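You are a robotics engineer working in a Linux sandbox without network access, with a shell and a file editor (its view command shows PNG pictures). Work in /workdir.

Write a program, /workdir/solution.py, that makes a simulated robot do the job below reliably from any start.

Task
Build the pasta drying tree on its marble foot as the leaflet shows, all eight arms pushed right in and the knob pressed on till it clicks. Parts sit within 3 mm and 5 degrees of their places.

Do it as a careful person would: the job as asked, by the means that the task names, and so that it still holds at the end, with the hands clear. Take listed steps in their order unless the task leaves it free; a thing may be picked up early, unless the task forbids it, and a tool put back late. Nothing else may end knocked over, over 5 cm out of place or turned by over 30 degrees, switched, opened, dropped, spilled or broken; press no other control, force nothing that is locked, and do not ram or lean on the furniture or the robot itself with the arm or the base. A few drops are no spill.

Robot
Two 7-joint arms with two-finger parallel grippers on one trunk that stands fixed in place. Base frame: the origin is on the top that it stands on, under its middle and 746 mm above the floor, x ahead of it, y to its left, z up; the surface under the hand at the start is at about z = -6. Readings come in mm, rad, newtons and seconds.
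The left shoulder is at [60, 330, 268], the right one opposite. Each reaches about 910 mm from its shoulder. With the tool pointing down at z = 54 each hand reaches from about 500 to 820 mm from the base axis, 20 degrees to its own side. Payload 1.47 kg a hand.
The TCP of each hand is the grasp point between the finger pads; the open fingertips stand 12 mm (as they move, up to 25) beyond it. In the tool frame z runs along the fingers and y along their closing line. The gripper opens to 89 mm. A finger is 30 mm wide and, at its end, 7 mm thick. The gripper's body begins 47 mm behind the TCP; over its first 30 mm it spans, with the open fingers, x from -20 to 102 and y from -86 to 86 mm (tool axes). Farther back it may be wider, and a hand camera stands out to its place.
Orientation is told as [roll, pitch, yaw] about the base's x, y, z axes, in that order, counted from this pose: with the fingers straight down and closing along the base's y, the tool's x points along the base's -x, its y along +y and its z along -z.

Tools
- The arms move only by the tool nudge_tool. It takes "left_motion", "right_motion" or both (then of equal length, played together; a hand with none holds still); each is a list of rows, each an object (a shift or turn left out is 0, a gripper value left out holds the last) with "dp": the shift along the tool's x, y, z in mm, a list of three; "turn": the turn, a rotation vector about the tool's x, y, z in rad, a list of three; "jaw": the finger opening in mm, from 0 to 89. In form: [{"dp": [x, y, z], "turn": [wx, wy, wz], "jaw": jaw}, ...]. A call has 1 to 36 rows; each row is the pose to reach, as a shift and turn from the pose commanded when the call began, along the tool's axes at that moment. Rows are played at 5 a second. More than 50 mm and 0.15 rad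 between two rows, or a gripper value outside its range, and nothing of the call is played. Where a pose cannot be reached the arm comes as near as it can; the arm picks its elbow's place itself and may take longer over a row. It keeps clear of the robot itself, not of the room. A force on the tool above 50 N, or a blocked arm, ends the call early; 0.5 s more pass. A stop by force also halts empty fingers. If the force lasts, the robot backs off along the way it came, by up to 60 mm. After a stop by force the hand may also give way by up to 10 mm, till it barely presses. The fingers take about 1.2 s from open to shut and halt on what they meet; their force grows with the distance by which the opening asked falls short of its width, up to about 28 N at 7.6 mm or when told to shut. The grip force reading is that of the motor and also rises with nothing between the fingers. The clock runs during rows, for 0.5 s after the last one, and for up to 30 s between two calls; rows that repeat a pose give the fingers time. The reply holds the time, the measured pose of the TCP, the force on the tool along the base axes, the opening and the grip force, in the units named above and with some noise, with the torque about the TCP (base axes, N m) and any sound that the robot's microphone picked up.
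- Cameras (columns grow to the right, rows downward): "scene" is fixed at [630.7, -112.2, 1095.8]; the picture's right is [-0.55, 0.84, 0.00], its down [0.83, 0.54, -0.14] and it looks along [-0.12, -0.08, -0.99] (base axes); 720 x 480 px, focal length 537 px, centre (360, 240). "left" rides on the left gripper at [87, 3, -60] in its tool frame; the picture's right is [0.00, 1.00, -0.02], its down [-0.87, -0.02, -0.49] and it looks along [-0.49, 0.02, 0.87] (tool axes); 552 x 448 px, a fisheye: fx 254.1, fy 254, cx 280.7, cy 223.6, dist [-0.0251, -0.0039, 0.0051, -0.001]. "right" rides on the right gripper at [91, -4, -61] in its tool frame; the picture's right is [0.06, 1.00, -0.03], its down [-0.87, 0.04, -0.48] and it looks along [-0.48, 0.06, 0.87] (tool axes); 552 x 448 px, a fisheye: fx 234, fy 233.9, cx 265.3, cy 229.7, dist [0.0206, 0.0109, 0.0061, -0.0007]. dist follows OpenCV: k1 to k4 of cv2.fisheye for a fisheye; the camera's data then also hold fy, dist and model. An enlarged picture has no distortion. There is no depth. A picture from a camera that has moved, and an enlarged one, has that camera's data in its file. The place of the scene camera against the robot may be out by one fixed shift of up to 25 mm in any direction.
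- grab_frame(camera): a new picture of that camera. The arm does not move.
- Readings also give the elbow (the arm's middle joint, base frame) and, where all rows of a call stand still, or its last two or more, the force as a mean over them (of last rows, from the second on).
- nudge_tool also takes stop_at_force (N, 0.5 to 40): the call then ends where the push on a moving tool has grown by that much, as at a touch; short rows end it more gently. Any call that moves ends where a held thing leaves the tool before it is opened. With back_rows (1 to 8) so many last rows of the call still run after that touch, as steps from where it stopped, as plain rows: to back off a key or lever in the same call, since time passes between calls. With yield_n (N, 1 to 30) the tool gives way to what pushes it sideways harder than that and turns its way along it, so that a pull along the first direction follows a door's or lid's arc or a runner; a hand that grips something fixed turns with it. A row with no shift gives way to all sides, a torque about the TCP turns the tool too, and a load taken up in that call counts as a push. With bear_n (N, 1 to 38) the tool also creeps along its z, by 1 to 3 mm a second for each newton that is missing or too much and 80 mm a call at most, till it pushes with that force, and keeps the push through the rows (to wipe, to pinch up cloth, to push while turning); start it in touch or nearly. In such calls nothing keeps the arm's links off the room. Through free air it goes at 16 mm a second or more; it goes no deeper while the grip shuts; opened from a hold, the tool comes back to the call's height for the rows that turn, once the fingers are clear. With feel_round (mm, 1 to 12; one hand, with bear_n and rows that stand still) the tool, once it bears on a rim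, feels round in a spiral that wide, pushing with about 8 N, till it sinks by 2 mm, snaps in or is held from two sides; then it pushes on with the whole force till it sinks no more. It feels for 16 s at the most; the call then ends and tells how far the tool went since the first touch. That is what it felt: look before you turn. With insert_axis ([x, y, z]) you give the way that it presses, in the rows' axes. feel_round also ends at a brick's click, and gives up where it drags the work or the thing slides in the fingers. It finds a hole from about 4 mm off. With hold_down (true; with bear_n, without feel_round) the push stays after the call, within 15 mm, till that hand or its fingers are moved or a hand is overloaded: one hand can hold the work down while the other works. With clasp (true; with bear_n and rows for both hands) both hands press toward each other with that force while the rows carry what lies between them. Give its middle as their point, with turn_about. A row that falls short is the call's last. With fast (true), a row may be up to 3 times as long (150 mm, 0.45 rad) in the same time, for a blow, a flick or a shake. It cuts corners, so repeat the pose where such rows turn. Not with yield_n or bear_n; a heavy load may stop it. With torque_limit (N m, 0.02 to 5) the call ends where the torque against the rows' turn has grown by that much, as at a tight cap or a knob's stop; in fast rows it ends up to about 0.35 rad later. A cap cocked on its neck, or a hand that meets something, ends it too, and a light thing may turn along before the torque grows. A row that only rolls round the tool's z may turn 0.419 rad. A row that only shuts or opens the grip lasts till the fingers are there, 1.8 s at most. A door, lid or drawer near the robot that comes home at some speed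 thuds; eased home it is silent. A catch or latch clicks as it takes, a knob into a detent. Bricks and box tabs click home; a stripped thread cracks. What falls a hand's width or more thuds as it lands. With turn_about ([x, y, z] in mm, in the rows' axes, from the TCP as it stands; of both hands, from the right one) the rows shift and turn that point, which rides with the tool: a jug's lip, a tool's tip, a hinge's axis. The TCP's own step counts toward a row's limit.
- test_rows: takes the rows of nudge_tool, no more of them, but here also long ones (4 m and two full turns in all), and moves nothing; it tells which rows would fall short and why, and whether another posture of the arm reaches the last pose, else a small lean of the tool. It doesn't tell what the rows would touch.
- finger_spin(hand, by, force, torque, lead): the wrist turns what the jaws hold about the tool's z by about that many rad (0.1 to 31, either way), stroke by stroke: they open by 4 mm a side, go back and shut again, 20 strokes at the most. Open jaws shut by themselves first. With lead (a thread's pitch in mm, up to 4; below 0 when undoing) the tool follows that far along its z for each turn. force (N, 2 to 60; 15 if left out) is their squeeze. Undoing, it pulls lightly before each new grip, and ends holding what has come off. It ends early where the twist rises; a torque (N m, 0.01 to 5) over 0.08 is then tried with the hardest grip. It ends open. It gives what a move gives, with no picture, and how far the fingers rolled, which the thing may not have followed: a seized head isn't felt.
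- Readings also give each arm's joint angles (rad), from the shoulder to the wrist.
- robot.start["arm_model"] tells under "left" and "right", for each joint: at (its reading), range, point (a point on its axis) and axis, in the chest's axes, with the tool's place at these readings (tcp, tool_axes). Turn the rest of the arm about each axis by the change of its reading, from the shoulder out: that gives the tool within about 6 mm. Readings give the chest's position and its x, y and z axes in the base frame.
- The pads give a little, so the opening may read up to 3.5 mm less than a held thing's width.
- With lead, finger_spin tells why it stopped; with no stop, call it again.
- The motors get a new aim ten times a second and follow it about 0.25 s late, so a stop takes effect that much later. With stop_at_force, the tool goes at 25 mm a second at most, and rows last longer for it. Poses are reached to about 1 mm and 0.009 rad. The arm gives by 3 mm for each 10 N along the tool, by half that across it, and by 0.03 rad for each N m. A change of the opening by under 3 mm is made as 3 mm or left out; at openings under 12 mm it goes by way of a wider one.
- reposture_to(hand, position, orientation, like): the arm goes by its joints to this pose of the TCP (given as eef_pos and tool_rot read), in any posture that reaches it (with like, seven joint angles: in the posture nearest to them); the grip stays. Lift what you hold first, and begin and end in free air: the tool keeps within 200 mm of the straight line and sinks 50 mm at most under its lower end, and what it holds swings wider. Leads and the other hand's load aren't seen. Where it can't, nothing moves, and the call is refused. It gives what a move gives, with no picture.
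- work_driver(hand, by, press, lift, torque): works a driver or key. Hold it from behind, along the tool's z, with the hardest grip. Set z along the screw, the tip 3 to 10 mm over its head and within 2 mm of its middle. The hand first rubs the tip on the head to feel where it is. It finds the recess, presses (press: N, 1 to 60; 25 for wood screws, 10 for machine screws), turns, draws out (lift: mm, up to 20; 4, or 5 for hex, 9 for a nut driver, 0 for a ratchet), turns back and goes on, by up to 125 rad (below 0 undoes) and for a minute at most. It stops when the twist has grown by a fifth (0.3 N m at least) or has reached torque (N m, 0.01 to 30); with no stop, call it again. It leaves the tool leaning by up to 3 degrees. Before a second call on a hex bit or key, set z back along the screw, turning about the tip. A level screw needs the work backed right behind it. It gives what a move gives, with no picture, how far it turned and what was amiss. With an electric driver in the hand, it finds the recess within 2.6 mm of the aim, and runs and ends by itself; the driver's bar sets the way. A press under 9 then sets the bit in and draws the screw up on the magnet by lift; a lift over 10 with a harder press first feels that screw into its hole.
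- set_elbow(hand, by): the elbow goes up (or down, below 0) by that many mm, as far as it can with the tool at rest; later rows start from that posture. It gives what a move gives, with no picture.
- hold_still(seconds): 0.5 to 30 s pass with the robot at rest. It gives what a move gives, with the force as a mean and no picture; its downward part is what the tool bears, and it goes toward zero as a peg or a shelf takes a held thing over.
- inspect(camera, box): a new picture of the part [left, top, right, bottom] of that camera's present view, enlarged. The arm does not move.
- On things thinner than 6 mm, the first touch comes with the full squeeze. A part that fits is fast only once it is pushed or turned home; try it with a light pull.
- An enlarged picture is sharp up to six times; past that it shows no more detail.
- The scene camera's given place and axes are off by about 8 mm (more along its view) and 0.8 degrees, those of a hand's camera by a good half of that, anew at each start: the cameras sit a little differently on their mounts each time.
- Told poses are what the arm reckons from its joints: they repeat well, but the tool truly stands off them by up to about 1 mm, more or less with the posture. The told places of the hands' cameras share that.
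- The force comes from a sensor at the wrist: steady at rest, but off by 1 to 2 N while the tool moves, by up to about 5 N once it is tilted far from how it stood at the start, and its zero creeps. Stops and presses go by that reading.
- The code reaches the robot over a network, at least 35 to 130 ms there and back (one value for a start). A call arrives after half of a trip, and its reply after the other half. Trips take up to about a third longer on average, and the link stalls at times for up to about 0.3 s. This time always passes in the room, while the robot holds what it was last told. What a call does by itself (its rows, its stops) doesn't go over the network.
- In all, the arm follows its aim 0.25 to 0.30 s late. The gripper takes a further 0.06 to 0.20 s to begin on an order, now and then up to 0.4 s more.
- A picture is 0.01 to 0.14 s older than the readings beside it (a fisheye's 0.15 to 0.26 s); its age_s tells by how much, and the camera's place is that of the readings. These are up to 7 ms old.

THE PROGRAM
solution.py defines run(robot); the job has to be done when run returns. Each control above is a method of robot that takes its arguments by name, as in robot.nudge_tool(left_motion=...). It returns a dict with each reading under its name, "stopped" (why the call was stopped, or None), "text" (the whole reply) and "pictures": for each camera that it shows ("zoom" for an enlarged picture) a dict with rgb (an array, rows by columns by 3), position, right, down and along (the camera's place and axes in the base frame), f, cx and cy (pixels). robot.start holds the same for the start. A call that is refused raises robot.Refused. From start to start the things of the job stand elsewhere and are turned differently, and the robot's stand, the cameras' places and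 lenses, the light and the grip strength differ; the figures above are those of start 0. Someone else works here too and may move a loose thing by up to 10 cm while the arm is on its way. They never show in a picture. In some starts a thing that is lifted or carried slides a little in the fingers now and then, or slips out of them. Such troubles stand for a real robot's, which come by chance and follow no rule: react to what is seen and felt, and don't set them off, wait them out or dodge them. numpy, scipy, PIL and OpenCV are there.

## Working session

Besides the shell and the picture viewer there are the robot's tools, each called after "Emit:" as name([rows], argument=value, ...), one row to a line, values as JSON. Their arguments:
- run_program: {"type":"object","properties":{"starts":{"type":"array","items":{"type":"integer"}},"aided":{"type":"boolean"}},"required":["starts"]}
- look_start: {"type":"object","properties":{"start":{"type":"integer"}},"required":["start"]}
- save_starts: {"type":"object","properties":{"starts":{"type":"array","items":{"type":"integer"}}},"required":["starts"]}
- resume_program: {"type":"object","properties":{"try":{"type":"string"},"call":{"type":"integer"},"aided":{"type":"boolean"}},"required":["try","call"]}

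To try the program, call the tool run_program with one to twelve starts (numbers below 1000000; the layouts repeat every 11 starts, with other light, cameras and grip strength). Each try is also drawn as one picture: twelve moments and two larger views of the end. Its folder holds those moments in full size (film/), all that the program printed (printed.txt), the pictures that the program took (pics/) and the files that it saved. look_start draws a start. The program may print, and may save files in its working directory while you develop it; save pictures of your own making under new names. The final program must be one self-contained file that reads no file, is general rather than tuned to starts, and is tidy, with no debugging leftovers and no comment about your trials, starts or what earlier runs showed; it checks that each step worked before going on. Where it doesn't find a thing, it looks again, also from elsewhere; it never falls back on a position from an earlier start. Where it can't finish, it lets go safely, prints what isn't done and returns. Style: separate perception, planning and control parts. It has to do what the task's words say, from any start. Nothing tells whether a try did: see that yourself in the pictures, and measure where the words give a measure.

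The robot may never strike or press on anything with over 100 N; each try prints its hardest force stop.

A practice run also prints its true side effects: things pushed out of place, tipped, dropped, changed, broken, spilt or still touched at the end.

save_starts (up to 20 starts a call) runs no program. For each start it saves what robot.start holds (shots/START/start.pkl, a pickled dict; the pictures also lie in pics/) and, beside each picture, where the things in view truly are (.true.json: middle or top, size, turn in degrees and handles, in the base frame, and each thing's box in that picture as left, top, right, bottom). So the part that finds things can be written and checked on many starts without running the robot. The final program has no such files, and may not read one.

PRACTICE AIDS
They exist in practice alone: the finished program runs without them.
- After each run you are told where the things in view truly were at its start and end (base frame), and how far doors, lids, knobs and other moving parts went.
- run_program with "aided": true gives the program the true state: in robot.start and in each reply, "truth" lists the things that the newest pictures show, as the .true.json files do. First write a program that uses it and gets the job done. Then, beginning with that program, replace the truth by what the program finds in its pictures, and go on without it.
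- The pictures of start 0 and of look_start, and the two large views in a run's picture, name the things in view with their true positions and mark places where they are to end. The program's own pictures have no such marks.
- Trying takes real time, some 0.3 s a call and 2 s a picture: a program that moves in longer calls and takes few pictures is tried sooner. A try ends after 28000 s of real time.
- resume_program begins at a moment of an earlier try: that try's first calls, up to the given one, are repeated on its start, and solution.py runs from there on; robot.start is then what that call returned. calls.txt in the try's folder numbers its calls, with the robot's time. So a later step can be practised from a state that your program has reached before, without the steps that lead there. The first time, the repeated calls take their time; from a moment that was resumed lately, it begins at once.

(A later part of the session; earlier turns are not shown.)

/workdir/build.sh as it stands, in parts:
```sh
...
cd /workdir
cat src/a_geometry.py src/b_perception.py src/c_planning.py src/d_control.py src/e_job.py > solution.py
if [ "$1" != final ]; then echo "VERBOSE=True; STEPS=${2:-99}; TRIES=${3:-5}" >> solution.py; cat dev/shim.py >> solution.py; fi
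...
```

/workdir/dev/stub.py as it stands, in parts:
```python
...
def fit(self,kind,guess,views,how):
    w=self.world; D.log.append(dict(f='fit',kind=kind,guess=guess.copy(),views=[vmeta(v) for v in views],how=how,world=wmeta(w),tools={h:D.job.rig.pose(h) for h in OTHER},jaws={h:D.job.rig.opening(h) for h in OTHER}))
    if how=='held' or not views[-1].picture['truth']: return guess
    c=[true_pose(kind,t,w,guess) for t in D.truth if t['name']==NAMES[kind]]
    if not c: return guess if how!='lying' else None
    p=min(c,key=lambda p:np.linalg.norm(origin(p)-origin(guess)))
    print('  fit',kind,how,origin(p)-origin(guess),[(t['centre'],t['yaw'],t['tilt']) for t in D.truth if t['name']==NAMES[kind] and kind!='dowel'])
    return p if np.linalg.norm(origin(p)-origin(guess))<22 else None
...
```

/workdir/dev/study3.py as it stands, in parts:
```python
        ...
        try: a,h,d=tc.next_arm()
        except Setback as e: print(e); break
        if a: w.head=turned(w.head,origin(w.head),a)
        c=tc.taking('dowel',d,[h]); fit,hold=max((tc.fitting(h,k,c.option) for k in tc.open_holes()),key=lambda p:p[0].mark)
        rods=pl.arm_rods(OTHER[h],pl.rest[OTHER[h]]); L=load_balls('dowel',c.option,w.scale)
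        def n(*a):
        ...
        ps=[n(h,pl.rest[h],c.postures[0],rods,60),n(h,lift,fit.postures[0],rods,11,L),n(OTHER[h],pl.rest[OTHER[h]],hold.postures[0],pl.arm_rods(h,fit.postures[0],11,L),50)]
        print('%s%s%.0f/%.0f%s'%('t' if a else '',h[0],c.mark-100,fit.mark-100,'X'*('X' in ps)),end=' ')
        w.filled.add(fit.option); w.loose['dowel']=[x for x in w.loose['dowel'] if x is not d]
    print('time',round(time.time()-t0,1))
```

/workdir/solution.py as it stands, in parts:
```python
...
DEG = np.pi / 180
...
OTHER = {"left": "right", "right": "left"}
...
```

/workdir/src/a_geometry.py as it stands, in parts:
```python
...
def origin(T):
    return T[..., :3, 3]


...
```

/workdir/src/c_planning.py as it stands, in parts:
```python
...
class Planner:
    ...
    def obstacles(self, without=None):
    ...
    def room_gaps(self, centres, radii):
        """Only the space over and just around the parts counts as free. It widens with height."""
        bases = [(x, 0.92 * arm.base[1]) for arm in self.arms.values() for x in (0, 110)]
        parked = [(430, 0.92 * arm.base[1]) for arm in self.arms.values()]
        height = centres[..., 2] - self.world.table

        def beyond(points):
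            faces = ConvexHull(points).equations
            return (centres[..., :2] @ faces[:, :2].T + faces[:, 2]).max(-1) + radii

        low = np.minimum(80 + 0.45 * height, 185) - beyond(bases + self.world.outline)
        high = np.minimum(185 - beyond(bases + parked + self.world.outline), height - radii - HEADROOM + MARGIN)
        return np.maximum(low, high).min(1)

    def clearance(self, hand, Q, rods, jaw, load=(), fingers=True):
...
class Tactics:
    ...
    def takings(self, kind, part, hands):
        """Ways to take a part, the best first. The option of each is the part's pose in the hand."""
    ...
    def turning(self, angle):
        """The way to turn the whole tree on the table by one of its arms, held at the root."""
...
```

```bash
cd /workdir; python3 - <<'E'
s=open('src/c_planning.py').read()
s=s.replace("        parked = [(430, 0.92 * arm.base[1]) for arm in self.arms.values()]","        parked = [(x, 0.92 * arm.base[1]) for arm in self.arms.values() for x in (-80, 430)]")
open('src/c_planning.py','w').write(s)
s=open('dev/study3.py').read()
s=s.replace("'X'*('X' in ps)","str(ps)*('X' in ps)")
open('dev/study3.py','w').write(s)
E
export OMP_NUM_THREADS=1 OPENBLAS_NUM_THREADS=1; (python3 dev/study3.py 0 5 8 > /tmp/a.txt 2>&1) & python3 dev/study3.py 3; wait; cat /tmp/a.txt
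```

```text
L 3 [5, 5] drag 29 post 138 head 104 knob 114 | r40/24 l39/35 l34/26 tr40/34 l37/19 tl29/35['X', 'X', 1] tl29/19 tl29/19 time 37.8
L 0 [5, 5] drag 48 post 138 head 140 knob 131 | l39/23 tl39/23 tl39/23 tl35/23 l21/23 tr36/9 tr39/9 no dowel can be brought to a hole
time 13.9
L 5 [5, 5] drag 0 post 138 head 140 knob 137 | l40/21 tr40/13 tr40/13 l40/20 l40/18 tr40/13 l40/20 tr28/13 time 7.8
L 8 [5, 5] drag 42 post 137 head 122 knob 127 | r37/31 l35/24 tr36/22 tl35/24 tr30/30 l35/19 r18/22[2, 'X', 1] tl35/24 time 34.3
```

```bash
cd /workdir; python3 - <<'E'
s=open('dev/study3.py').read()
s=s.replace("        w.filled.add","        if 'X' in ps: print('\\n   ',origin(d),c.postures[0],lift,fit.postures[0],pl.clearance(h,np.array([c.postures[0]]),np.vstack([pl.obstacles(),rods]),60),pl.clearance(h,np.array([lift,fit.postures[0]]),np.vstack([pl.obstacles(),rods]),11,L))\n        w.filled.add")
s=s.replace("except Setback as e: print(e); break","""except Setback as e:
            print(e,w.filled)
            for d in w.loose['dowel']: print('   ',origin(d),[(c.hand,round(c.mark)) for c in tc.takings('dowel',d,OTHER)[:5]])
            print([round(max(0,tc.turning(k*15*DEG).mark)) for k in range(-9,10)]); break""")
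open('dev/study3.py','w').write(s)
E
export OMP_NUM_THREADS=1 OPENBLAS_NUM_THREADS=1; (python3 dev/study3.py 0 8 > /tmp/a.txt 2>&1) & python3 dev/study3.py 3 4; wait; cat /tmp/a.txt
```

```text
L 3 [5, 5] drag 29 post 138 head 104 knob 114 | r40/24 l39/35 l34/26 tr40/34 l37/19 tl29/35['X', 'X', 1] 
    [273.  372.    8.6] [-1.55 -0.64  1.2   2.6   0.62  1.29 -0.3 ] [-1.45 -0.57  1.18  2.69  0.62  1.17 -0.26] [ 2.12 -1.08  0.    2.79 -0.24  1.48 -1.38] [36.39] [30.57 42.31]
tl29/19 tl29/19 time 39.3
L 4 [5, 5] drag 30 post 137 head 92 knob 107 | r40/35 tl39/38 l34/18 tr37/37 tl32/24 tl31/38['X', 'X', 1] 
    [213. 403.  13.] [-1.58 -1.08  1.2   2.71  0.75  1.49 -0.88] [-1.52 -1.06  1.23  2.8   0.8   1.41 -0.87] [ 2.08 -0.93  0.    2.7  -0.24  1.44 -1.26] [38.79] [33.   41.68]
tl32/35[1, 'X', 1] 
    [203. 446.  13.] [-1.71 -0.98  1.2   2.69  0.68  1.38 -0.95] [-1.67 -0.95  1.23  2.79  0.71  1.29 -0.95] [ 0.96 -0.65 -0.6   2.46 -0.12  1.31  1.32] [42.6] [42.15 41.68]
tl32/38['X', 'X', 1] 
    [188. 511.  13.] [-1.87 -0.8   1.2   2.67  0.53  1.19 -1.07] [-1.85 -0.74  1.21  2.76  0.52  1.07 -1.06] [ 2.08 -0.93  0.    2.7  -0.24  1.44 -1.26] [60.74] [59.55 41.68]
time 59.0
L 0 [5, 5] drag 48 post 138 head 140 knob 131 | l39/23 tl39/23 tl39/23 tl35/23 l21/23 tr36/9 tr39/9 no dowel can be brought to a hole {0, 1, 2, 3, 4, 5, 6}
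    [ 644.  -260.    10.3] [('right', 139), ('right', 130), ('right', 125), ('right', 118), ('right', 113)]
[140, 140, 140, 140, 140, 140, 140, 140, 140, 140, 140, 140, 140, 140, 140, 140, 140, 140, 140]
time 15.4
L 8 [5, 5] drag 42 post 137 head 122 knob 127 | r37/31 l35/24 tr36/22 tl35/24 tr30/30 l35/19 r18/22[2, 'X', 1] 
    [ 208. -333.    9.] [-0.29 -0.55  0.    2.88  0.13  1.14  0.27] [-0.26 -0.56  0.01  2.98  0.15  1.06  0.28] [ 2.84 -1.39 -0.6   2.75 -0.83  1.8  -1.26] [68.88] [33.67 43.25]
tl35/24 time 33.9
```

```bash
cd /workdir && ls -la . src dev && cat build.sh && wc -l src/*.py && cat src/a_geometry.py
```

```text
.:
total 136
drwxr-xr-x 10 agent agent  4096 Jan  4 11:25 .
drwxr-xr-x 22 root  root   4096 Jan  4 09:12 ..
drwxr-xr-x  2 agent agent  4096 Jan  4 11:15 __pycache__
-rwxr-xr-x  1 agent agent   476 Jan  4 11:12 build.sh
drwxr-xr-x  2 agent agent  4096 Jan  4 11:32 dev
drwxr-xr-x  2 agent agent  4096 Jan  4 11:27 pics
-rwxr-xr-x  1 agent agent   289 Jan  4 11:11 rep.sh
drwxr-xr-x 38 agent agent  4096 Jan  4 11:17 runs
-rw-r--r--  1 agent agent   579 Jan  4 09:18 sheet.py
drwxr-xr-x 22 agent agent  4096 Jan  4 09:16 shots
-rw-r--r--  1 agent agent 75872 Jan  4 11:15 solution.py
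drwxr-xr-x  2 agent agent  4096 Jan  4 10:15 src
drwxr-xr-x  2 agent agent  4096 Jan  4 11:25 src_bak1
drwxr-xr-x  3 agent agent  4096 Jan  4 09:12 start0
-rw-r--r--  1 agent agent   964 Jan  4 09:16 tools_truth.py

dev:
total 132
drwxr-xr-x  2 agent agent 4096 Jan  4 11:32 .
drwxr-xr-x 10 agent agent 4096 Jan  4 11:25 ..
-rw-r--r--  1 agent agent 1111 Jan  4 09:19 e1.py
-rw-r--r--  1 agent agent 1410 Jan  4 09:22 e2.py
-rw-r--r--  1 agent agent  963 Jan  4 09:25 e3.py
-rw-r--r--  1 agent agent  609 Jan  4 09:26 e4.py
-rw-r--r--  1 agent agent 1159 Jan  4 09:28 e5.py
-rw-r--r--  1 agent agent 1382 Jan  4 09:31 e6.py
-rw-r--r--  1 agent agent  571 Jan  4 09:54 e7.py
-rw-r--r--  1 agent agent  748 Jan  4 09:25 eh.py
-rw-r--r--  1 agent agent 1841 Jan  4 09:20 kin0.py
-rw-r--r--  1 agent agent 4915 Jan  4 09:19 lib0.py
-rw-r--r--  1 agent agent 1056 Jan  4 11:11 logs.py
-rw-r--r--  1 agent agent 1341 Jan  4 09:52 m1.py
-rw-r--r--  1 agent agent  357 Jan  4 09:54 m2.py
-rw-r--r--  1 agent agent  997 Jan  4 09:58 m3.py
-rw-r--r--  1 agent agent  498 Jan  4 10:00 m4.py
-rw-r--r--  1 agent agent 1345 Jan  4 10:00 ov.py
-rw-r--r--  1 agent agent  990 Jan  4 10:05 ov2.py
-rw-r--r--  1 agent agent 1075 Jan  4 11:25 p1.py
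-rw-r--r--  1 agent agent 3914 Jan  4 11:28 p2.py
-rw-r--r--  1 agent agent   66 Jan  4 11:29 p3.py
-rw-r--r--  1 agent agent  600 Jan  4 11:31 p4.py
-rw-r--r--  1 agent agent  736 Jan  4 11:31 p5.py
-rw-r--r--  1 agent agent 3045 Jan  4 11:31 pl.py
-rw-r--r--  1 agent agent 2751 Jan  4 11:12 shim.py
-rw-r--r--  1 agent agent 1601 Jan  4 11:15 stub.py
-rw-r--r--  1 agent agent 3197 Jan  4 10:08 study.py
-rw-r--r--  1 agent agent 1734 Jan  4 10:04 study2.py
-rw-r--r--  1 agent agent 2146 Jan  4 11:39 study3.py
-rw-r--r--  1 agent agent  760 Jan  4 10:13 study4.py
-rw-r--r--  1 agent agent  599 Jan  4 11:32 study5.py

src:
total 116
drwxr-xr-x  2 agent agent  4096 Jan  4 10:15 .
drwxr-xr-x 10 agent agent  4096 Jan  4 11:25 ..
-rw-r--r--  1 agent agent  5494 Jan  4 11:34 a_geometry.py
-rw-r--r--  1 agent agent 24343 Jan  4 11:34 b_perception.py
-rw-r--r--  1 agent agent 35323 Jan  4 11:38 c_planning.py
-rw-r--r--  1 agent agent  5837 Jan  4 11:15 d_control.py
-rw-r--r--  1 agent agent 29967 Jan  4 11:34 e_job.py
#!/bin/bash
# build.sh final | dev [STEPS] | stub [STEPS]
cd /workdir
cat src/a_geometry.py src/b_perception.py src/c_planning.py src/d_control.py src/e_job.py > solution.py
if [ "$1" != final ]; then echo "VERBOSE=True; STEPS=${2:-99}; TRIES=${3:-5}" >> solution.py; cat dev/shim.py >> solution.py; fi
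if [ "$1" = stub ]; then cat dev/stub.py >> solution.py; fi
if [ "$1" = dev ]; then cat dev/spy.py >> solution.py; fi
python3 -m py_compile solution.py && wc -l solution.py
   159 src/a_geometry.py
   433 src/b_perception.py
   605 src/c_planning.py
   122 src/d_control.py
   622 src/e_job.py
  1941 total
"""Builds the pasta drying tree: post, head, four arms along the post's faces, four between, knob.

Lengths are in mm, angles in rad, forces in N. Poses are 4 x 4 matrices in the base frame.
"""
import itertools
from contextlib import contextmanager, suppress
from dataclasses import dataclass
from functools import cached_property, partial

import cv2
import numpy as np
from scipy.ndimage import map_coordinates
from scipy.optimize import least_squares
from scipy.sparse.csgraph import dijkstra
from scipy.spatial import ConvexHull, KDTree
from scipy.spatial.transform import Rotation

# ======================================================================================
# The kit, at its nominal size. A part's z runs along its axis.
# ======================================================================================

DEG = np.pi / 180
FOOT_RADIUS, FOOT_HEIGHT, FOOT_HOLE = 85.0, 26.0, 18.3      # origin: middle of the top face
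POST_LENGTH, POST_WIDTH = 180.0, 26.0                       # origin: middle
TENON_LENGTH, TENON_WIDTH = 20.0, 18.0
DISC_RADIUS, DISC_TOP = 40.0, 53.0                          # head; origin: middle of its underside
NECK_RADIUS, NECK_TOP = 14.7, 66.0
PEG_RADIUS, PEG_TOP = 4.8, 77.2
HOLE_HEIGHT, HOLE_DEPTH, HOLE_RADIUS, HOLE_RISE = 39.3, 22.5, 5.6, 6 * DEG
DOWEL_LENGTH, DOWEL_RADIUS = 160.0, 5.5                     # origin: middle; z away from the head
KNOB_RADIUS, KNOB_HEIGHT = 14.0, 29.0                       # origin: middle of its underside
REST_HEIGHT, RAIL_SPAN = 17.0, 110.0                        # of a dowel's axis on a rest; between its rails

FINGERTIP = 24.5                                            # beyond the TCP, with the fingers nearly shut

# ======================================================================================
# Geometry
# ======================================================================================

X, Y, UP = np.eye(3)


def unit(v):
    return v / np.linalg.norm(v, axis=-1, keepdims=True)


def heading(angle):
    return np.array([np.cos(angle), np.sin(angle), 0.0])


def bearing(v):
    return np.arctan2(v[..., 1], v[..., 0])


def wrap(angle, period=2 * np.pi):
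    return (angle + period / 2) % period - period / 2


def pose(place=(0, 0, 0), turn=(0, 0, 0)):
    """The pose with this origin, turned by this rotation vector."""
    out = np.eye(4)
    out[:3, :3] = cv2.Rodrigues(np.array(turn, float))[0]
    out[:3, 3] = place
    return out


def pose_along(place, axis):
    """The pose with this origin and z axis, and its y level."""
    return pose(place, UP * bearing(axis)) @ pose(turn=Y * np.arccos(unit(axis)[2]))


def inverse(T):
    return np.linalg.inv(T)


def origin(T):
    return T[..., :3, 3]


def axis(T, k=2):
    return T[..., :3, k]


def turn_of(T):
    return Rotation.from_matrix(T[:3, :3]).as_rotvec()


def apply(T, points):
    return np.asarray(points, float) @ T[:3, :3].T + T[:3, 3]


def shifted(T, by):
    return pose(by) @ T


def turned(T, about, angle):
    """T, turned round the upright line through a point."""
    return pose(about, UP * angle) @ pose(-about) @ T


def tool_pose(place, azimuth, lean=0.0, roll=0.0):
    """Fingers down, the camera toward azimuth; lean tips the wrist to the camera's side."""
    return (pose(place, UP * azimuth) @ pose(turn=X * (np.pi + roll))
            @ pose(turn=-Y * lean))


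def backed(T, distance):
    """A tool pose drawn back along its fingers."""
    return T @ pose([0, 0, -distance])


def same_place(part, other):
    """Whether two sightings of long parts are of one."""
    ends = apply(inverse(other) @ part, [-50 * UP, 50 * UP])
    return np.abs(ends[:, 1]).max() < 10 and np.linalg.norm(ends.mean(0)) < 100


class World:
    """What is known of the table and the parts."""

    def __init__(self):
        self.table = -6.0
        self.scale = 1.0
        self.foot = None
        self.loose = {"post": [], "head": [], "dowel": [], "knob": []}
        self.outline = []           # points of the table on which things have been seen to lie
        self.missed = []            # places where parts have gone missing
        self.seen_dowels = []       # where dowels have lain, and so the rests stand
        self.wedged = []            # dowels that have lifted their rest
        self.futile = []            # tool poses that have been tried in vain
        self.stand = None           # the pose in which the foot is to carry the tree
        self.post_stands = False
        self.head = None            # once it is on the post; its x lies along a face of the post
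        self.filled = set()

    @contextmanager
    def supposing(self, **changes):
        kept = {name: getattr(self, name) for name in changes}
        vars(self).update(changes)
        try:
            yield
        finally:
            vars(self).update(kept)

    def seat(self, hole, head=None):
        """The pose of a dowel that is home in this hole of the head."""
        head = self.head if head is None else head
        mouth = pose(np.array([DISC_RADIUS, 0, HOLE_HEIGHT]) * self.scale, Y * (np.pi / 2 - HOLE_RISE))
        out = (DOWEL_LENGTH / 2 - HOLE_DEPTH) * self.scale
        return head @ pose(turn=UP * hole * np.pi / 4) @ mouth @ pose(UP * out)

    def on_axis(self, part, height):
        """The point on a part's axis at this nominal height."""
        return apply(part, UP * height * self.scale)


class Setback(Exception):
    """A step did not work; it may be tried again."""
```

```bash
cd /workdir && cat src/b_perception.py
```

```text
# ======================================================================================
# Perception: the parts' known shapes are fitted to the edges in the hand cameras' pictures
# ======================================================================================

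SQUARE = np.array([(1, 1), (-1, 1), (-1, -1), (1, -1)], float)
EASED_SQUARE = np.array([(1, .9), (.9, 1), (-.9, 1), (-1, .9), (-1, -.9), (-.9, -1), (.9, -1), (1, -.9)])
# How far a part may be from where it is expected: mm along, and degrees round, the x, y and z axes.
LYING, RESTING, ANYWHERE = (8, 8, 0.8, 0.3, 0.3, 5), (6, 6, 5, 3, 3, 4), (9, 9, 12, 2, 2, 9)
STANDING, HELD, SLID = (4, 4, 1, 1.5, 1.5, 5), (3, 0.8, 3, 1, 3, 1), (8, 1, 8, 2, 12, 2)
MOUNT_ERRORS = np.array([[4.0], [0.4 * DEG], [0.6]])        # usual: a camera's shift and turn, a hand's offset
FAIR = {"foot": 0.45, "post": 0.5, "head": 0.36, "dowel": 0.55, "knob": 0.5}    # share of edges that has to match
LONG = ("post", "dowel")


class Solid:
    """A convex body: a cross-section (round, unless given) scaled by a profile of radii and heights.
    Besides its outline, the rims with the listed numbers show as edges."""

    def __init__(self, profile, frame=np.eye(4), section=None, rims=()):
        radii, heights = np.array([(0, profile[0][1]), *profile, (0, profile[-1][1])], float).T
        if section is None:
            sides = 4 * int(2.4 * np.sqrt(radii.max()))
            section = [heading(2 * np.pi * k / sides)[:2] * (1 + 3.3 / sides ** 2) for k in range(sides)]
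        self.rings = apply(frame, radii[:, None, None] * np.pad(section, [(0, 0), (0, 1)]) + heights[:, None, None] * UP)
        around = np.roll(self.rings, -1, 1) - self.rings
        self.normals = unit(np.cross(around[:-1] + around[1:], np.diff(self.rings, axis=0)))
        self.offsets = (self.normals * self.rings[:-1]).sum(-1)
        self.rims = np.isin(np.arange(len(profile)), rims)[:, None]

    def edges(self, eye):
        """Segments that show as edges from the eye, directed so that the body is on their left."""
        front = self.normals @ eye > self.offsets
        before = np.roll(front, 1, 1)
        level = np.stack([self.rings, np.roll(self.rings, -1, 1)], 2)[1:-1]
        rising = np.stack([self.rings[:-1], self.rings[1:]], 2)
        return np.vstack([level[front[1:] & (~front[:-1] | self.rims)], level[front[:-1] & ~front[1:], ::-1],
                          rising[before & ~front], rising[front & ~before, ::-1]])

    def hides(self, eye, points):
        normals = self.normals.reshape(-1, 3)
        slope = unit(eye - points) @ normals.T + 1e-12
        crossing = (self.offsets.ravel() - 0.3 - points @ normals.T) / slope
        return np.where(slope < 0, crossing, 0).max(1) < np.where(slope > 0, crossing, np.inf).min(1)


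class Shape:
    """A part as convex bodies, the rims of holes in them, and bodies that only screen it."""

    def __init__(self, kind, world):
        size = np.diag([world.scale] * 3 + [1])
        self.kind, self.screens, holes = kind, [], []
        dowel = [(4, -DOWEL_LENGTH / 2), (DOWEL_RADIUS, 2 - DOWEL_LENGTH / 2),
                 (DOWEL_RADIUS, DOWEL_LENGTH / 2 - 2), (4, DOWEL_LENGTH / 2)]
        if kind == "foot":
            self.solids = [Solid([(FOOT_RADIUS, 1.5 - FOOT_HEIGHT), (FOOT_RADIUS, -3), (FOOT_RADIUS - 4, 0)], size)]
            holes = [apply(size, np.pad(SQUARE * FOOT_HOLE / 2, [(0, 0), (0, 1)]))]
        elif kind == "post":
            end, shoulder, side = POST_LENGTH / 2, POST_LENGTH / 2 - TENON_LENGTH, POST_WIDTH / 2
            self.solids = [Solid([(side - 1, -shoulder), (side, 1 - shoulder), (side, shoulder - 1),
                                  (side - 1, shoulder)], size, EASED_SQUARE),
                           Solid([(TENON_WIDTH / 2, -end), (TENON_WIDTH / 2, end)], size, SQUARE, rims=[0, 1])]
        elif kind == "head":
            self.solids = [Solid([(18.5, 0), (18.5, 24)], size),
                           Solid([(18.5, 20.5), (DISC_RADIUS, 27.9), (DISC_RADIUS, 50.2), (30, 52.5)], size, rims=[2]),
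                           Solid([(NECK_RADIUS, 50), (NECK_RADIUS, NECK_TOP)], size, rims=[1]),
                           Solid([(PEG_RADIUS, 60), (PEG_RADIUS, PEG_TOP - 1.4), (3.7, PEG_TOP)], size, rims=[2])]
            across, up = HOLE_RADIUS * np.array([heading(k * np.pi / 10)[:2] for k in range(20)]).T
            rim = np.column_stack([np.sqrt(DISC_RADIUS ** 2 - across ** 2), across, HOLE_HEIGHT + up])
            holes = [apply(pose(turn=UP * hole * np.pi / 4) @ size, rim) for hole in {*range(8)} - world.filled]
            for hole in world.filled:
                seat = world.seat(hole, np.eye(4)) @ size
                self.solids.append(Solid([(DOWEL_RADIUS, -70), (DOWEL_RADIUS, -35)], seat))
                self.screens.append(Solid(dowel, seat))
        elif kind == "dowel":
            self.solids = [Solid(dowel, size)]
        else:
            self.solids = [Solid([(11.5, 0), (KNOB_RADIUS, 3.3), (KNOB_RADIUS, 20), (6.3, KNOB_HEIGHT)], size, rims=[1])]
        self.holes = [np.stack([rim, np.roll(rim, 1, 0)], 1) for rim in holes]

    def strokes(self, part, view, count):
        """Short pieces, in the part's frame, of the edges that it would show in this pose."""
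        eye = apply(inverse(part), origin(view.camera))
        segments = np.vstack([solid.edges(eye) for solid in self.solids] + self.holes)
        lengths = np.linalg.norm(np.diff(unit(segments - eye), axis=1)[:, 0], axis=1) + 0.5 / np.linalg.norm(eye)
        places = np.interp((np.arange(1500) + 0.5) / 1500 * lengths.sum(), np.r_[0, np.cumsum(lengths)],
                           np.arange(len(segments) + 1))
        starts, ends = segments[places.astype(int)].transpose(1, 0, 2)
        points = starts + (places % 1)[:, None] * (ends - starts)
        strokes = np.stack([points, points + 0.3 * unit(ends - starts)], 1)
        strokes = strokes[view.shows(apply(part, points))]
        strokes = strokes[::max(1, len(strokes) // (2 * count))]
        for solid in self.solids + self.screens:
            strokes = strokes[~solid.hides(eye, strokes[:, 0])]
        return strokes[np.linspace(0, len(strokes) - 1, min(count, len(strokes))).astype(int)]


def may_be(kind, rgb):
    """Whether colours could be those of a part, in light or shade."""
    red, green, blue = np.log(rgb + 6.0).T
    fits = {"foot": np.abs(red - blue) < 0.6, "knob": green - red > -0.2, "head": red - blue > -0.3}
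    return (rgb.max(1) < 28) | fits.get(kind, red - blue > 0.2)


def sample(image, pixels):
    """An image's values at pixels given as (column, row)."""
    planes = [map_coordinates(plane, np.moveaxis(pixels, -1, 0)[::-1], order=1, mode="nearest")
              for plane in np.moveaxis(np.atleast_3d(image), 2, 0)]
    return np.stack(planes, -1) if image.ndim == 3 else planes[0]


class Edges:
    """The sharp edges in a picture, each with a direction across it and the colour behind it."""

    def __init__(self, rgb):
        image = cv2.GaussianBlur(rgb.astype(np.float32), (0, 0), 1.0)
        light = image.mean(2)
        vivid = 2.5 * image - 1.5 * light[..., None]
        slope = cv2.Sobel(vivid, -1, 1, 0) + 1j * cv2.Sobel(vivid, -1, 0, 1)
        slope = np.sqrt((slope ** 2).mean(2)) / 8
        strength = np.abs(slope)
        contrast = strength / np.sqrt(light + 10)
        faintness = max(0.05, 2.5 * np.median(contrast)) / (contrast + 1e-6)
        rows, columns = np.nonzero(faintness < 1)
        pixels, peak = np.column_stack([columns, rows]).astype(float), strength[rows, columns]
        across = np.column_stack([slope.real[rows, columns], slope.imag[rows, columns]]) / peak[:, None]
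        wide_a, near_a, near_b, wide_b = (sample(strength, pixels + k * across) for k in (-3.5, -1, 1, 3.5))
        crest = (peak > near_a) & (peak >= near_b) & (peak > 0.8 * (wide_a + wide_b))
        shift = (near_a - near_b)[crest] / (near_a + near_b - 2 * peak)[crest] / 2
        self.pixels = np.tile(pixels[crest] + shift[:, None] * across[crest], (2, 1))
        self.across = np.vstack([across[crest], -across[crest]])
        self.doubt = np.tile(0.95 * faintness[rows, columns][crest], 2)
        self.colours = sample(image, self.pixels - 3 * self.across)
        self.trees = {}

    def nearest(self, kind, strokes, slack):
        """For strokes in the picture: how well an edge of such a part matches each, from 1 down to
        0 at slack pixels or half a radian off, and that edge's pixel."""
        if (kind, slack) not in self.trees:
            keys = np.column_stack([self.pixels / slack, 2 * self.across, self.doubt])
            self.trees[kind, slack] = KDTree(np.vstack([keys[may_be(kind, self.colours)], np.full(5, -1e3)]))
        tree, starts = self.trees[kind, slack], strokes[..., 0, :]
        gaps, found = tree.query(np.concatenate([starts / slack, 2 * outward(strokes), 0 * starts[..., :1]], -1),
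                                 distance_upper_bound=1)
        return 1 - np.minimum(gaps, 1) ** 2, tree.data[found % tree.n, :2] * slack


def outward(strokes):
    return unit(strokes[..., 1, :] - strokes[..., 0, :])[..., ::-1] * [-1, 1]


class View:
    """A picture, its lens, the pose of its camera, and the poses and openings of the hands."""

    def __init__(self, picture, camera, hands=()):
        self.picture, self.camera, self.hands = picture, camera, hands
        self.focal = np.array([picture["f"], picture.get("fy", picture["f"])], float)
        self.centre = np.array([picture["cx"], picture["cy"]], float)
        self.size = np.array(picture["rgb"].shape[1::-1])
        self.fingers = [Solid([(1, -60), (1, FINGERTIP + 1 - ((jaw - 15) / 21) ** 2)],
                              tool @ pose(Y * side * (jaw / 2 + 7)), SQUARE * [16.5, 8])
                        for tool, jaw in hands for side in (-1, 1)]

    @cached_property
    def edges(self):
        return Edges(self.picture["rgb"])

    def within(self, frame):
        """The same view, told in another frame."""
        back = inverse(frame)
        return View(self.picture, back @ self.camera, [(back @ tool, jaw) for tool, jaw in self.hands])

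    def project(self, points, camera=None):
        seen = apply(inverse(self.camera if camera is None else camera), points)
        if self.picture.get("model") != "fisheye":
            return seen[..., :2] / np.maximum(seen[..., 2:], 1e-3) * self.focal + self.centre
        off = np.linalg.norm(seen[..., :2], axis=-1, keepdims=True) + 1e-9
        angle = np.arctan2(off, seen[..., 2:])
        bent = angle * np.polyval([*self.picture["dist"][::-1], 1], np.minimum(angle, 1.4) ** 2)
        return seen[..., :2] * bent / off * self.focal + self.centre

    def shows(self, points):
        pixels = self.project(points)
        shown = np.all((pixels > 4) & (pixels < self.size - 5), -1)
        for finger in self.fingers:
            shown &= ~finger.hides(origin(self.camera), points)
        return shown

    def pixels_per_mm(self, point):
        steps = self.project(point + self.camera[:3, :2].T) - self.project(point)
        return np.sqrt(abs(np.linalg.det(steps)))


def nudged(part, changes):
    """A pose after changes, each a shift and a turn about its origin."""
    out = np.broadcast_to(part, changes.shape[:-1] + (4, 4)).copy()
    out[..., :3, :3] = Rotation.from_rotvec(changes[..., 3:]).as_matrix() @ part[:3, :3]
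    out[..., :3, 3] += changes[..., :3]
    return out


class Fit:
    """The pose, near a guess, in which a shape best matches the edges in some views."""

    def __init__(self, shape, guess, views, spread):
        self.shape, self.guess, self.views = shape, guess, views
        self.spread = np.array(spread) * np.repeat([1, DEG], 3)
        self.zooms = [view.pixels_per_mm(origin(guess)) for view in views]
        part = max((self.polish(start) for start in self.search()), key=self.match)
        slide = max(self.slides(), key=lambda slide: self.marks((part @ slide)[None], 1.0, 250)[0])
        self.guess = guess @ slide
        self.part = max([self.polish(part @ slide), part], key=self.match)
        self.mark = self.match(self.part)

    def change(self, part):
        return np.r_[origin(part) - origin(self.guess), turn_of(part @ inverse(self.guess))]

    def marks(self, parts, slack, count):
        """How well the shape matches in each of some poses that are much like the first."""
        marks = [np.zeros((len(parts), 1))]
        for view, zoom in zip(self.views, self.zooms):
            strokes = self.shape.strokes(parts[0], view, count)
            placed = strokes.reshape(-1, 3) @ parts[:, :3, :3].transpose(0, 2, 1) + origin(parts)[:, None]
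            drawn = view.project(placed).reshape(len(parts), -1, 2, 2)
            marks.append(view.edges.nearest(self.shape.kind, drawn, max(2.0, slack * zoom))[0])
        return np.hstack(marks).mean(1)

    def match(self, part):
        return self.marks(part[None], 0.5, 250)[0]

    def search(self):
        """A few likely poses, from a cloud of them that draws together where the edges match."""
        random = np.random.default_rng(0)
        changes = np.vstack([np.zeros(6), random.normal(size=(1500, 6)) * self.spread])
        for slack in (5.0, 3.0, 1.8):
            marks = self.marks(nudged(self.guess, changes), slack, 48) - 0.002 * ((changes / self.spread) ** 2).sum(1)
            stride = np.minimum(slack / 2.5 / np.repeat([1, 50], 3), self.spread / 2)
            leaders = []
            for _ in range(12):
                leaders.append(changes[marks.argmax()])
                marks[np.abs((changes - leaders[-1]) / np.repeat([slack, slack / 50], 3)).max(1) < 0.8] = -np.inf
            changes = np.vstack([leaders, np.repeat(leaders, 60, 0) + random.normal(size=(720, 6)) * stride])
        return nudged(self.guess, changes[:3])

    def slides(self):
        """Steps of the motion that changes the outline least."""
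        if self.shape.kind in LONG:
            return [pose(UP * shift) for shift in np.arange(-24, 25, 1.5)]
        period = {"foot": np.pi / 2, "head": np.pi / 4, "knob": 0}[self.shape.kind]
        return [pose(turn=UP * angle) for angle in np.unique(np.linspace(-period / 2, period / 2, 25))]

    def polish(self, part):
        """Least squares on the nearest edges. The outline may be a hair wider or narrower than the shape's."""
        def misses(change, pairs):
            moved = nudged(self.guess, change[:6] * self.spread)
            return np.concatenate([change] + [
                (((view.project(apply(moved, points)) - pixels) * across).sum(1) + 0.1 * zoom * change[6]) * weights
                for view, zoom, points, pixels, across, weights in pairs])

        change = np.r_[self.change(part) / self.spread, 0]
        for slack in (1.8, 1.8, 1.0, 1.0, 0.5):
            pairs = []
            for view, zoom in zip(self.views, self.zooms):
                strokes = self.shape.strokes(part, view, 250)
                drawn = view.project(apply(part, strokes))
                marks, pixels = view.edges.nearest(self.shape.kind, drawn, max(2.0, slack * zoom))
                pairs.append((view, zoom, strokes[:, 0], pixels, outward(drawn), marks / np.hypot(0.7, 0.25 * zoom)))
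            change = least_squares(misses, change, args=[pairs], method="lm", max_nfev=8).x
            part = nudged(self.guess, change[:6] * self.spread)
        return part


def tint(view, weights):
    return np.log(view.picture["rgb"] + np.float32(10)) @ np.float32(weights)


def ring(radius, count=12):
    return radius * np.array([heading(2 * np.pi * k / count)[:2] for k in range(count)])


def row(half_length, y):
    return np.linspace([-half_length, y], [half_length, y], 9)


@dataclass
class Look:
    """How a loose part stands out from above."""
    level: float            # height over the table at which it shows
    weights: tuple          # of log red, green and blue
    on: np.ndarray          # points on it
    off: list               # groups of points off it
    least: float            # contrast that is worth a closer look

    def contrast(self, tint_at):
        on = tint_at(self.on)
        return 0.8 * np.min(on, 0) + 0.2 * np.mean(on, 0) - np.max([np.mean(tint_at(off), 0) for off in self.off], 0)


LOOKS = {
    "foot": Look(FOOT_HEIGHT, (0, 0.5, 0.5), np.vstack([ring(25), ring(48), ring(68)]), [ring(2), ring(108)], -0.25),
    "post": Look(18, (1.2, 0, -1), np.vstack([row(66, -6), row(66, 6)]), [row(60, -30), row(60, 30)], 0.25),
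    "head": Look(42, (1, -1, 0), np.vstack([ring(16), ring(29)]), [ring(68)[:6], ring(68)[6:]], 0.06),
    "dowel": Look(REST_HEIGHT, (1.4, 0.3, -1), row(70, 0), [row(72, -13), row(72, 13), row(98, 0)[::8]], 0.22),
    "knob": Look(18, (-0.7, 1, -0.3), ring(5), [ring(32)[:6], ring(32)[6:]], 0.2)}


class Sight:
    """Finds parts in the pictures of the hand cameras."""

    def __init__(self, world, pictures, tools):
        self.world = world
        self.lenses = {hand: pictures[hand] for hand in tools}
        self.mounts = {}
        for hand, tool in tools.items():
            axes = np.column_stack([pictures[hand][key] for key in ("right", "down", "along")])
            self.mounts[hand] = inverse(tool) @ pose(pictures[hand]["position"], Rotation.from_matrix(axes).as_rotvec())

    def view(self, hand, hands, picture):
        return View(picture, hands[hand][0] @ self.mounts[hand], hands.values())

    def box(self, hand, tool, points):
        """The part of a hand camera's picture that shows the points."""
        view = View(self.lenses[hand], tool @ self.mounts[hand])
        pixels = view.project(points)
        low = np.clip(pixels.min(0), 0, view.size - 40)
        return [int(edge) for edge in (*low, *np.clip(pixels.max(0), low + 40, view.size))]

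    def bounds(self, kind, part, margin, held=False):
        """Points round a part, or round its leading end if it is held."""
        radius, low, high = {"foot": (FOOT_RADIUS, 0, 0), "socket": (FOOT_HOLE, 0, 0),
                             "post": (POST_WIDTH / 2, -90, -35 if held else 90), "head": (DISC_RADIUS, 35, 55),
                             "dowel": (DOWEL_RADIUS, -80, -10 if held else 80),
                             "knob": (KNOB_RADIUS, 0, KNOB_HEIGHT)}[kind]
        s, flat = self.world.scale, kind in ("foot", "socket", "head")
        return apply(part, [heading(k * np.pi / 4) * (radius * s + margin) + UP * (z * s + side * margin * (not flat))
                            for k in range(8) for side, z in ((-1, low), (1, high))])

    def spot(self, kind, view, most):
        """Rough poses in which loose parts of a kind may lie, the likeliest first."""
        look, cell, border = LOOKS[kind], 2.5, 46
        grid = np.stack(np.meshgrid(np.arange(-290, 1000, cell), np.arange(-720, 740, cell),
                                    self.world.table + look.level, indexing="ij"), -1)[:, :, 0]
        plan = cv2.remap(tint(view, look.weights), np.float32(view.project(grid)), None, cv2.INTER_LINEAR)
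        plan, grid = cv2.GaussianBlur(plan, (0, 0), 0.8), grid[border:-border, border:-border]

        def tint_at(angle, points):
            corners = np.rint(points @ pose(turn=UP * angle)[:2, :2].T / cell).astype(int) + border
            return [plan[i:i + grid.shape[0], j:j + grid.shape[1]] for i, j in corners]

        angles = np.arange(0, 180 if kind in LONG else 1, 3) * DEG
        marks = np.array([look.contrast(partial(tint_at, angle)) for angle in angles])
        angles, marks, found = angles[marks.argmax(0)], marks.max(0), []
        height = {"foot": FOOT_HEIGHT, "post": POST_WIDTH / 2, "dowel": REST_HEIGHT - 3}.get(kind, 0)
        while len(found) < most and marks.max() > look.least:
            peak = np.unravel_index(marks.argmax(), marks.shape)
            place = grid[peak] + UP * (height * self.world.scale - look.level)
            found.append(pose_along(place, heading(angles[peak])) if kind in LONG else pose(place))
            near = np.abs(apply(pose(turn=-UP * angles[peak]), grid - place))[..., :2]
            marks[np.all(near < 2 * np.abs(look.on).max(0) + 13, -1)] = -np.inf
        return found

    def fit(self, kind, guess, views, spread):
        """A part's pose, or None if nothing near the guess looks like it."""
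        fit = Fit(Shape(kind, self.world), guess, views, spread)
        return fit.part if fit.mark > FAIR[kind] else None

    def fit_loose(self, kind, guess, views):
        """The same for a part that lies on the table or on a rest."""
        part = self.fit(kind, guess, views, {"foot": (12, 12, 20, 1, 1, 9), "dowel": RESTING}.get(kind, LYING))
        if part is None:
            return None
        look, view = LOOKS[kind], views[-1]
        plan = pose(origin(part) + UP * look.level * (kind in ("head", "knob")), UP * bearing(axis(part)))
        image = tint(view, look.weights)
        on, *off = (np.median(sample(image, view.project(apply(plan, np.pad(points, [(0, 0), (0, 1)])))))
                    for points in (look.on, *look.off))
        self.debug = on - max(off)
        if on - max(off) < look.least:
            return None
        if kind in LONG:
            return pose_along(origin(part), axis(part))
        return pose(origin(part), UP * bearing(axis(part, 0)))

    def hunt_foot(self, view):
        """The foot's pose if it is within a hand's width of where it was."""
        for shift in sorted(itertools.product(range(-110, 111, 22), repeat=2), key=np.linalg.norm)[:89]:
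            foot = self.fit("foot", shifted(self.world.foot, [*shift, 0]), [view], LYING)
            if foot is not None:
                return foot
        return None

    def rest_stayed(self, dowel, before, after):
        """Whether the wood beside a dowel looks the same after the dowel has been lifted."""
        cells = [(x, side * y, 0) for x in range(-80, 81, 2) for y in range(16, 70, 2) for side in (1, -1)]
        points = apply(pose([*origin(dowel)[:2], self.world.table + 12], UP * bearing(axis(dowel))), cells)
        points = points[before.shows(points) & after.shows(points)]
        tints = [sample(cv2.GaussianBlur(tint(view, (1, 0, -1)), (0, 0), 7), view.project(points))
                 for view in (before, after)]
        self.debug = np.corrcoef(tints)[0, 1], np.std(tints[0])
        return np.std(tints[0]) < 0.03 or np.corrcoef(tints)[0, 1] > 0.55

    def calibrate(self, looks):
        """From looks at the foot, each a hand and its view: where the foot is, the kit's size and how the
        cameras sit on the hands. Gives how far each hand stands from where it reads, or None."""
        world, hands = self.world, list(self.mounts)
        fits = [(hand, Fit(Shape("foot", world), world.foot, [view], ANYWHERE)) for hand, view in looks]
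        fits = [(hands.index(hand), fit.views[0].camera, fit.part) for hand, fit in fits if fit.mark > FAIR["foot"]]

        def misses(guess):
            foot, growth = world.foot @ pose(guess[:3], UP * guess[3]), 1 + guess[4]
            errors = guess[5:].reshape(2, 3, 3)
            out = [errors.ravel()]
            for hand, camera, part in fits:
                shift, turn, offset = errors[hand] * MOUNT_ERRORS
                seen = inverse(camera) @ part
                seen[:3, 3] *= growth
                miss = inverse(foot) @ shifted(camera @ pose(shift, turn) @ seen, offset)
                out += [origin(miss) / (0.2 + np.linalg.norm(origin(seen)) / 700),
                        axis(miss)[:2] / (0.4 * DEG), [wrap(bearing(axis(miss, 0)), np.pi / 2) / (0.5 * DEG)]]
            return np.concatenate(out)

        solved = least_squares(misses, np.zeros(23), loss="soft_l1", x_scale="jac")
        self.debug = solved, fits
        agree = [fit[0] for fit, miss in zip(fits, solved.fun[18:].reshape(-1, 6)) if np.abs(miss[:3]).max() < 4]
        if min(agree.count(0), agree.count(1)) < 3:
            return None
        world.foot = world.foot @ pose(solved.x[:3], UP * solved.x[3])
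        world.scale *= 1 + solved.x[4]
        world.table = world.on_axis(world.foot, -FOOT_HEIGHT)[2]
        errors = dict(zip(hands, solved.x[5:].reshape(2, 3, 3) * MOUNT_ERRORS))
        for hand in hands:
            self.mounts[hand] = self.mounts[hand] @ pose(*errors[hand][:2])
        return {hand: errors[hand][2] for hand in hands}
```

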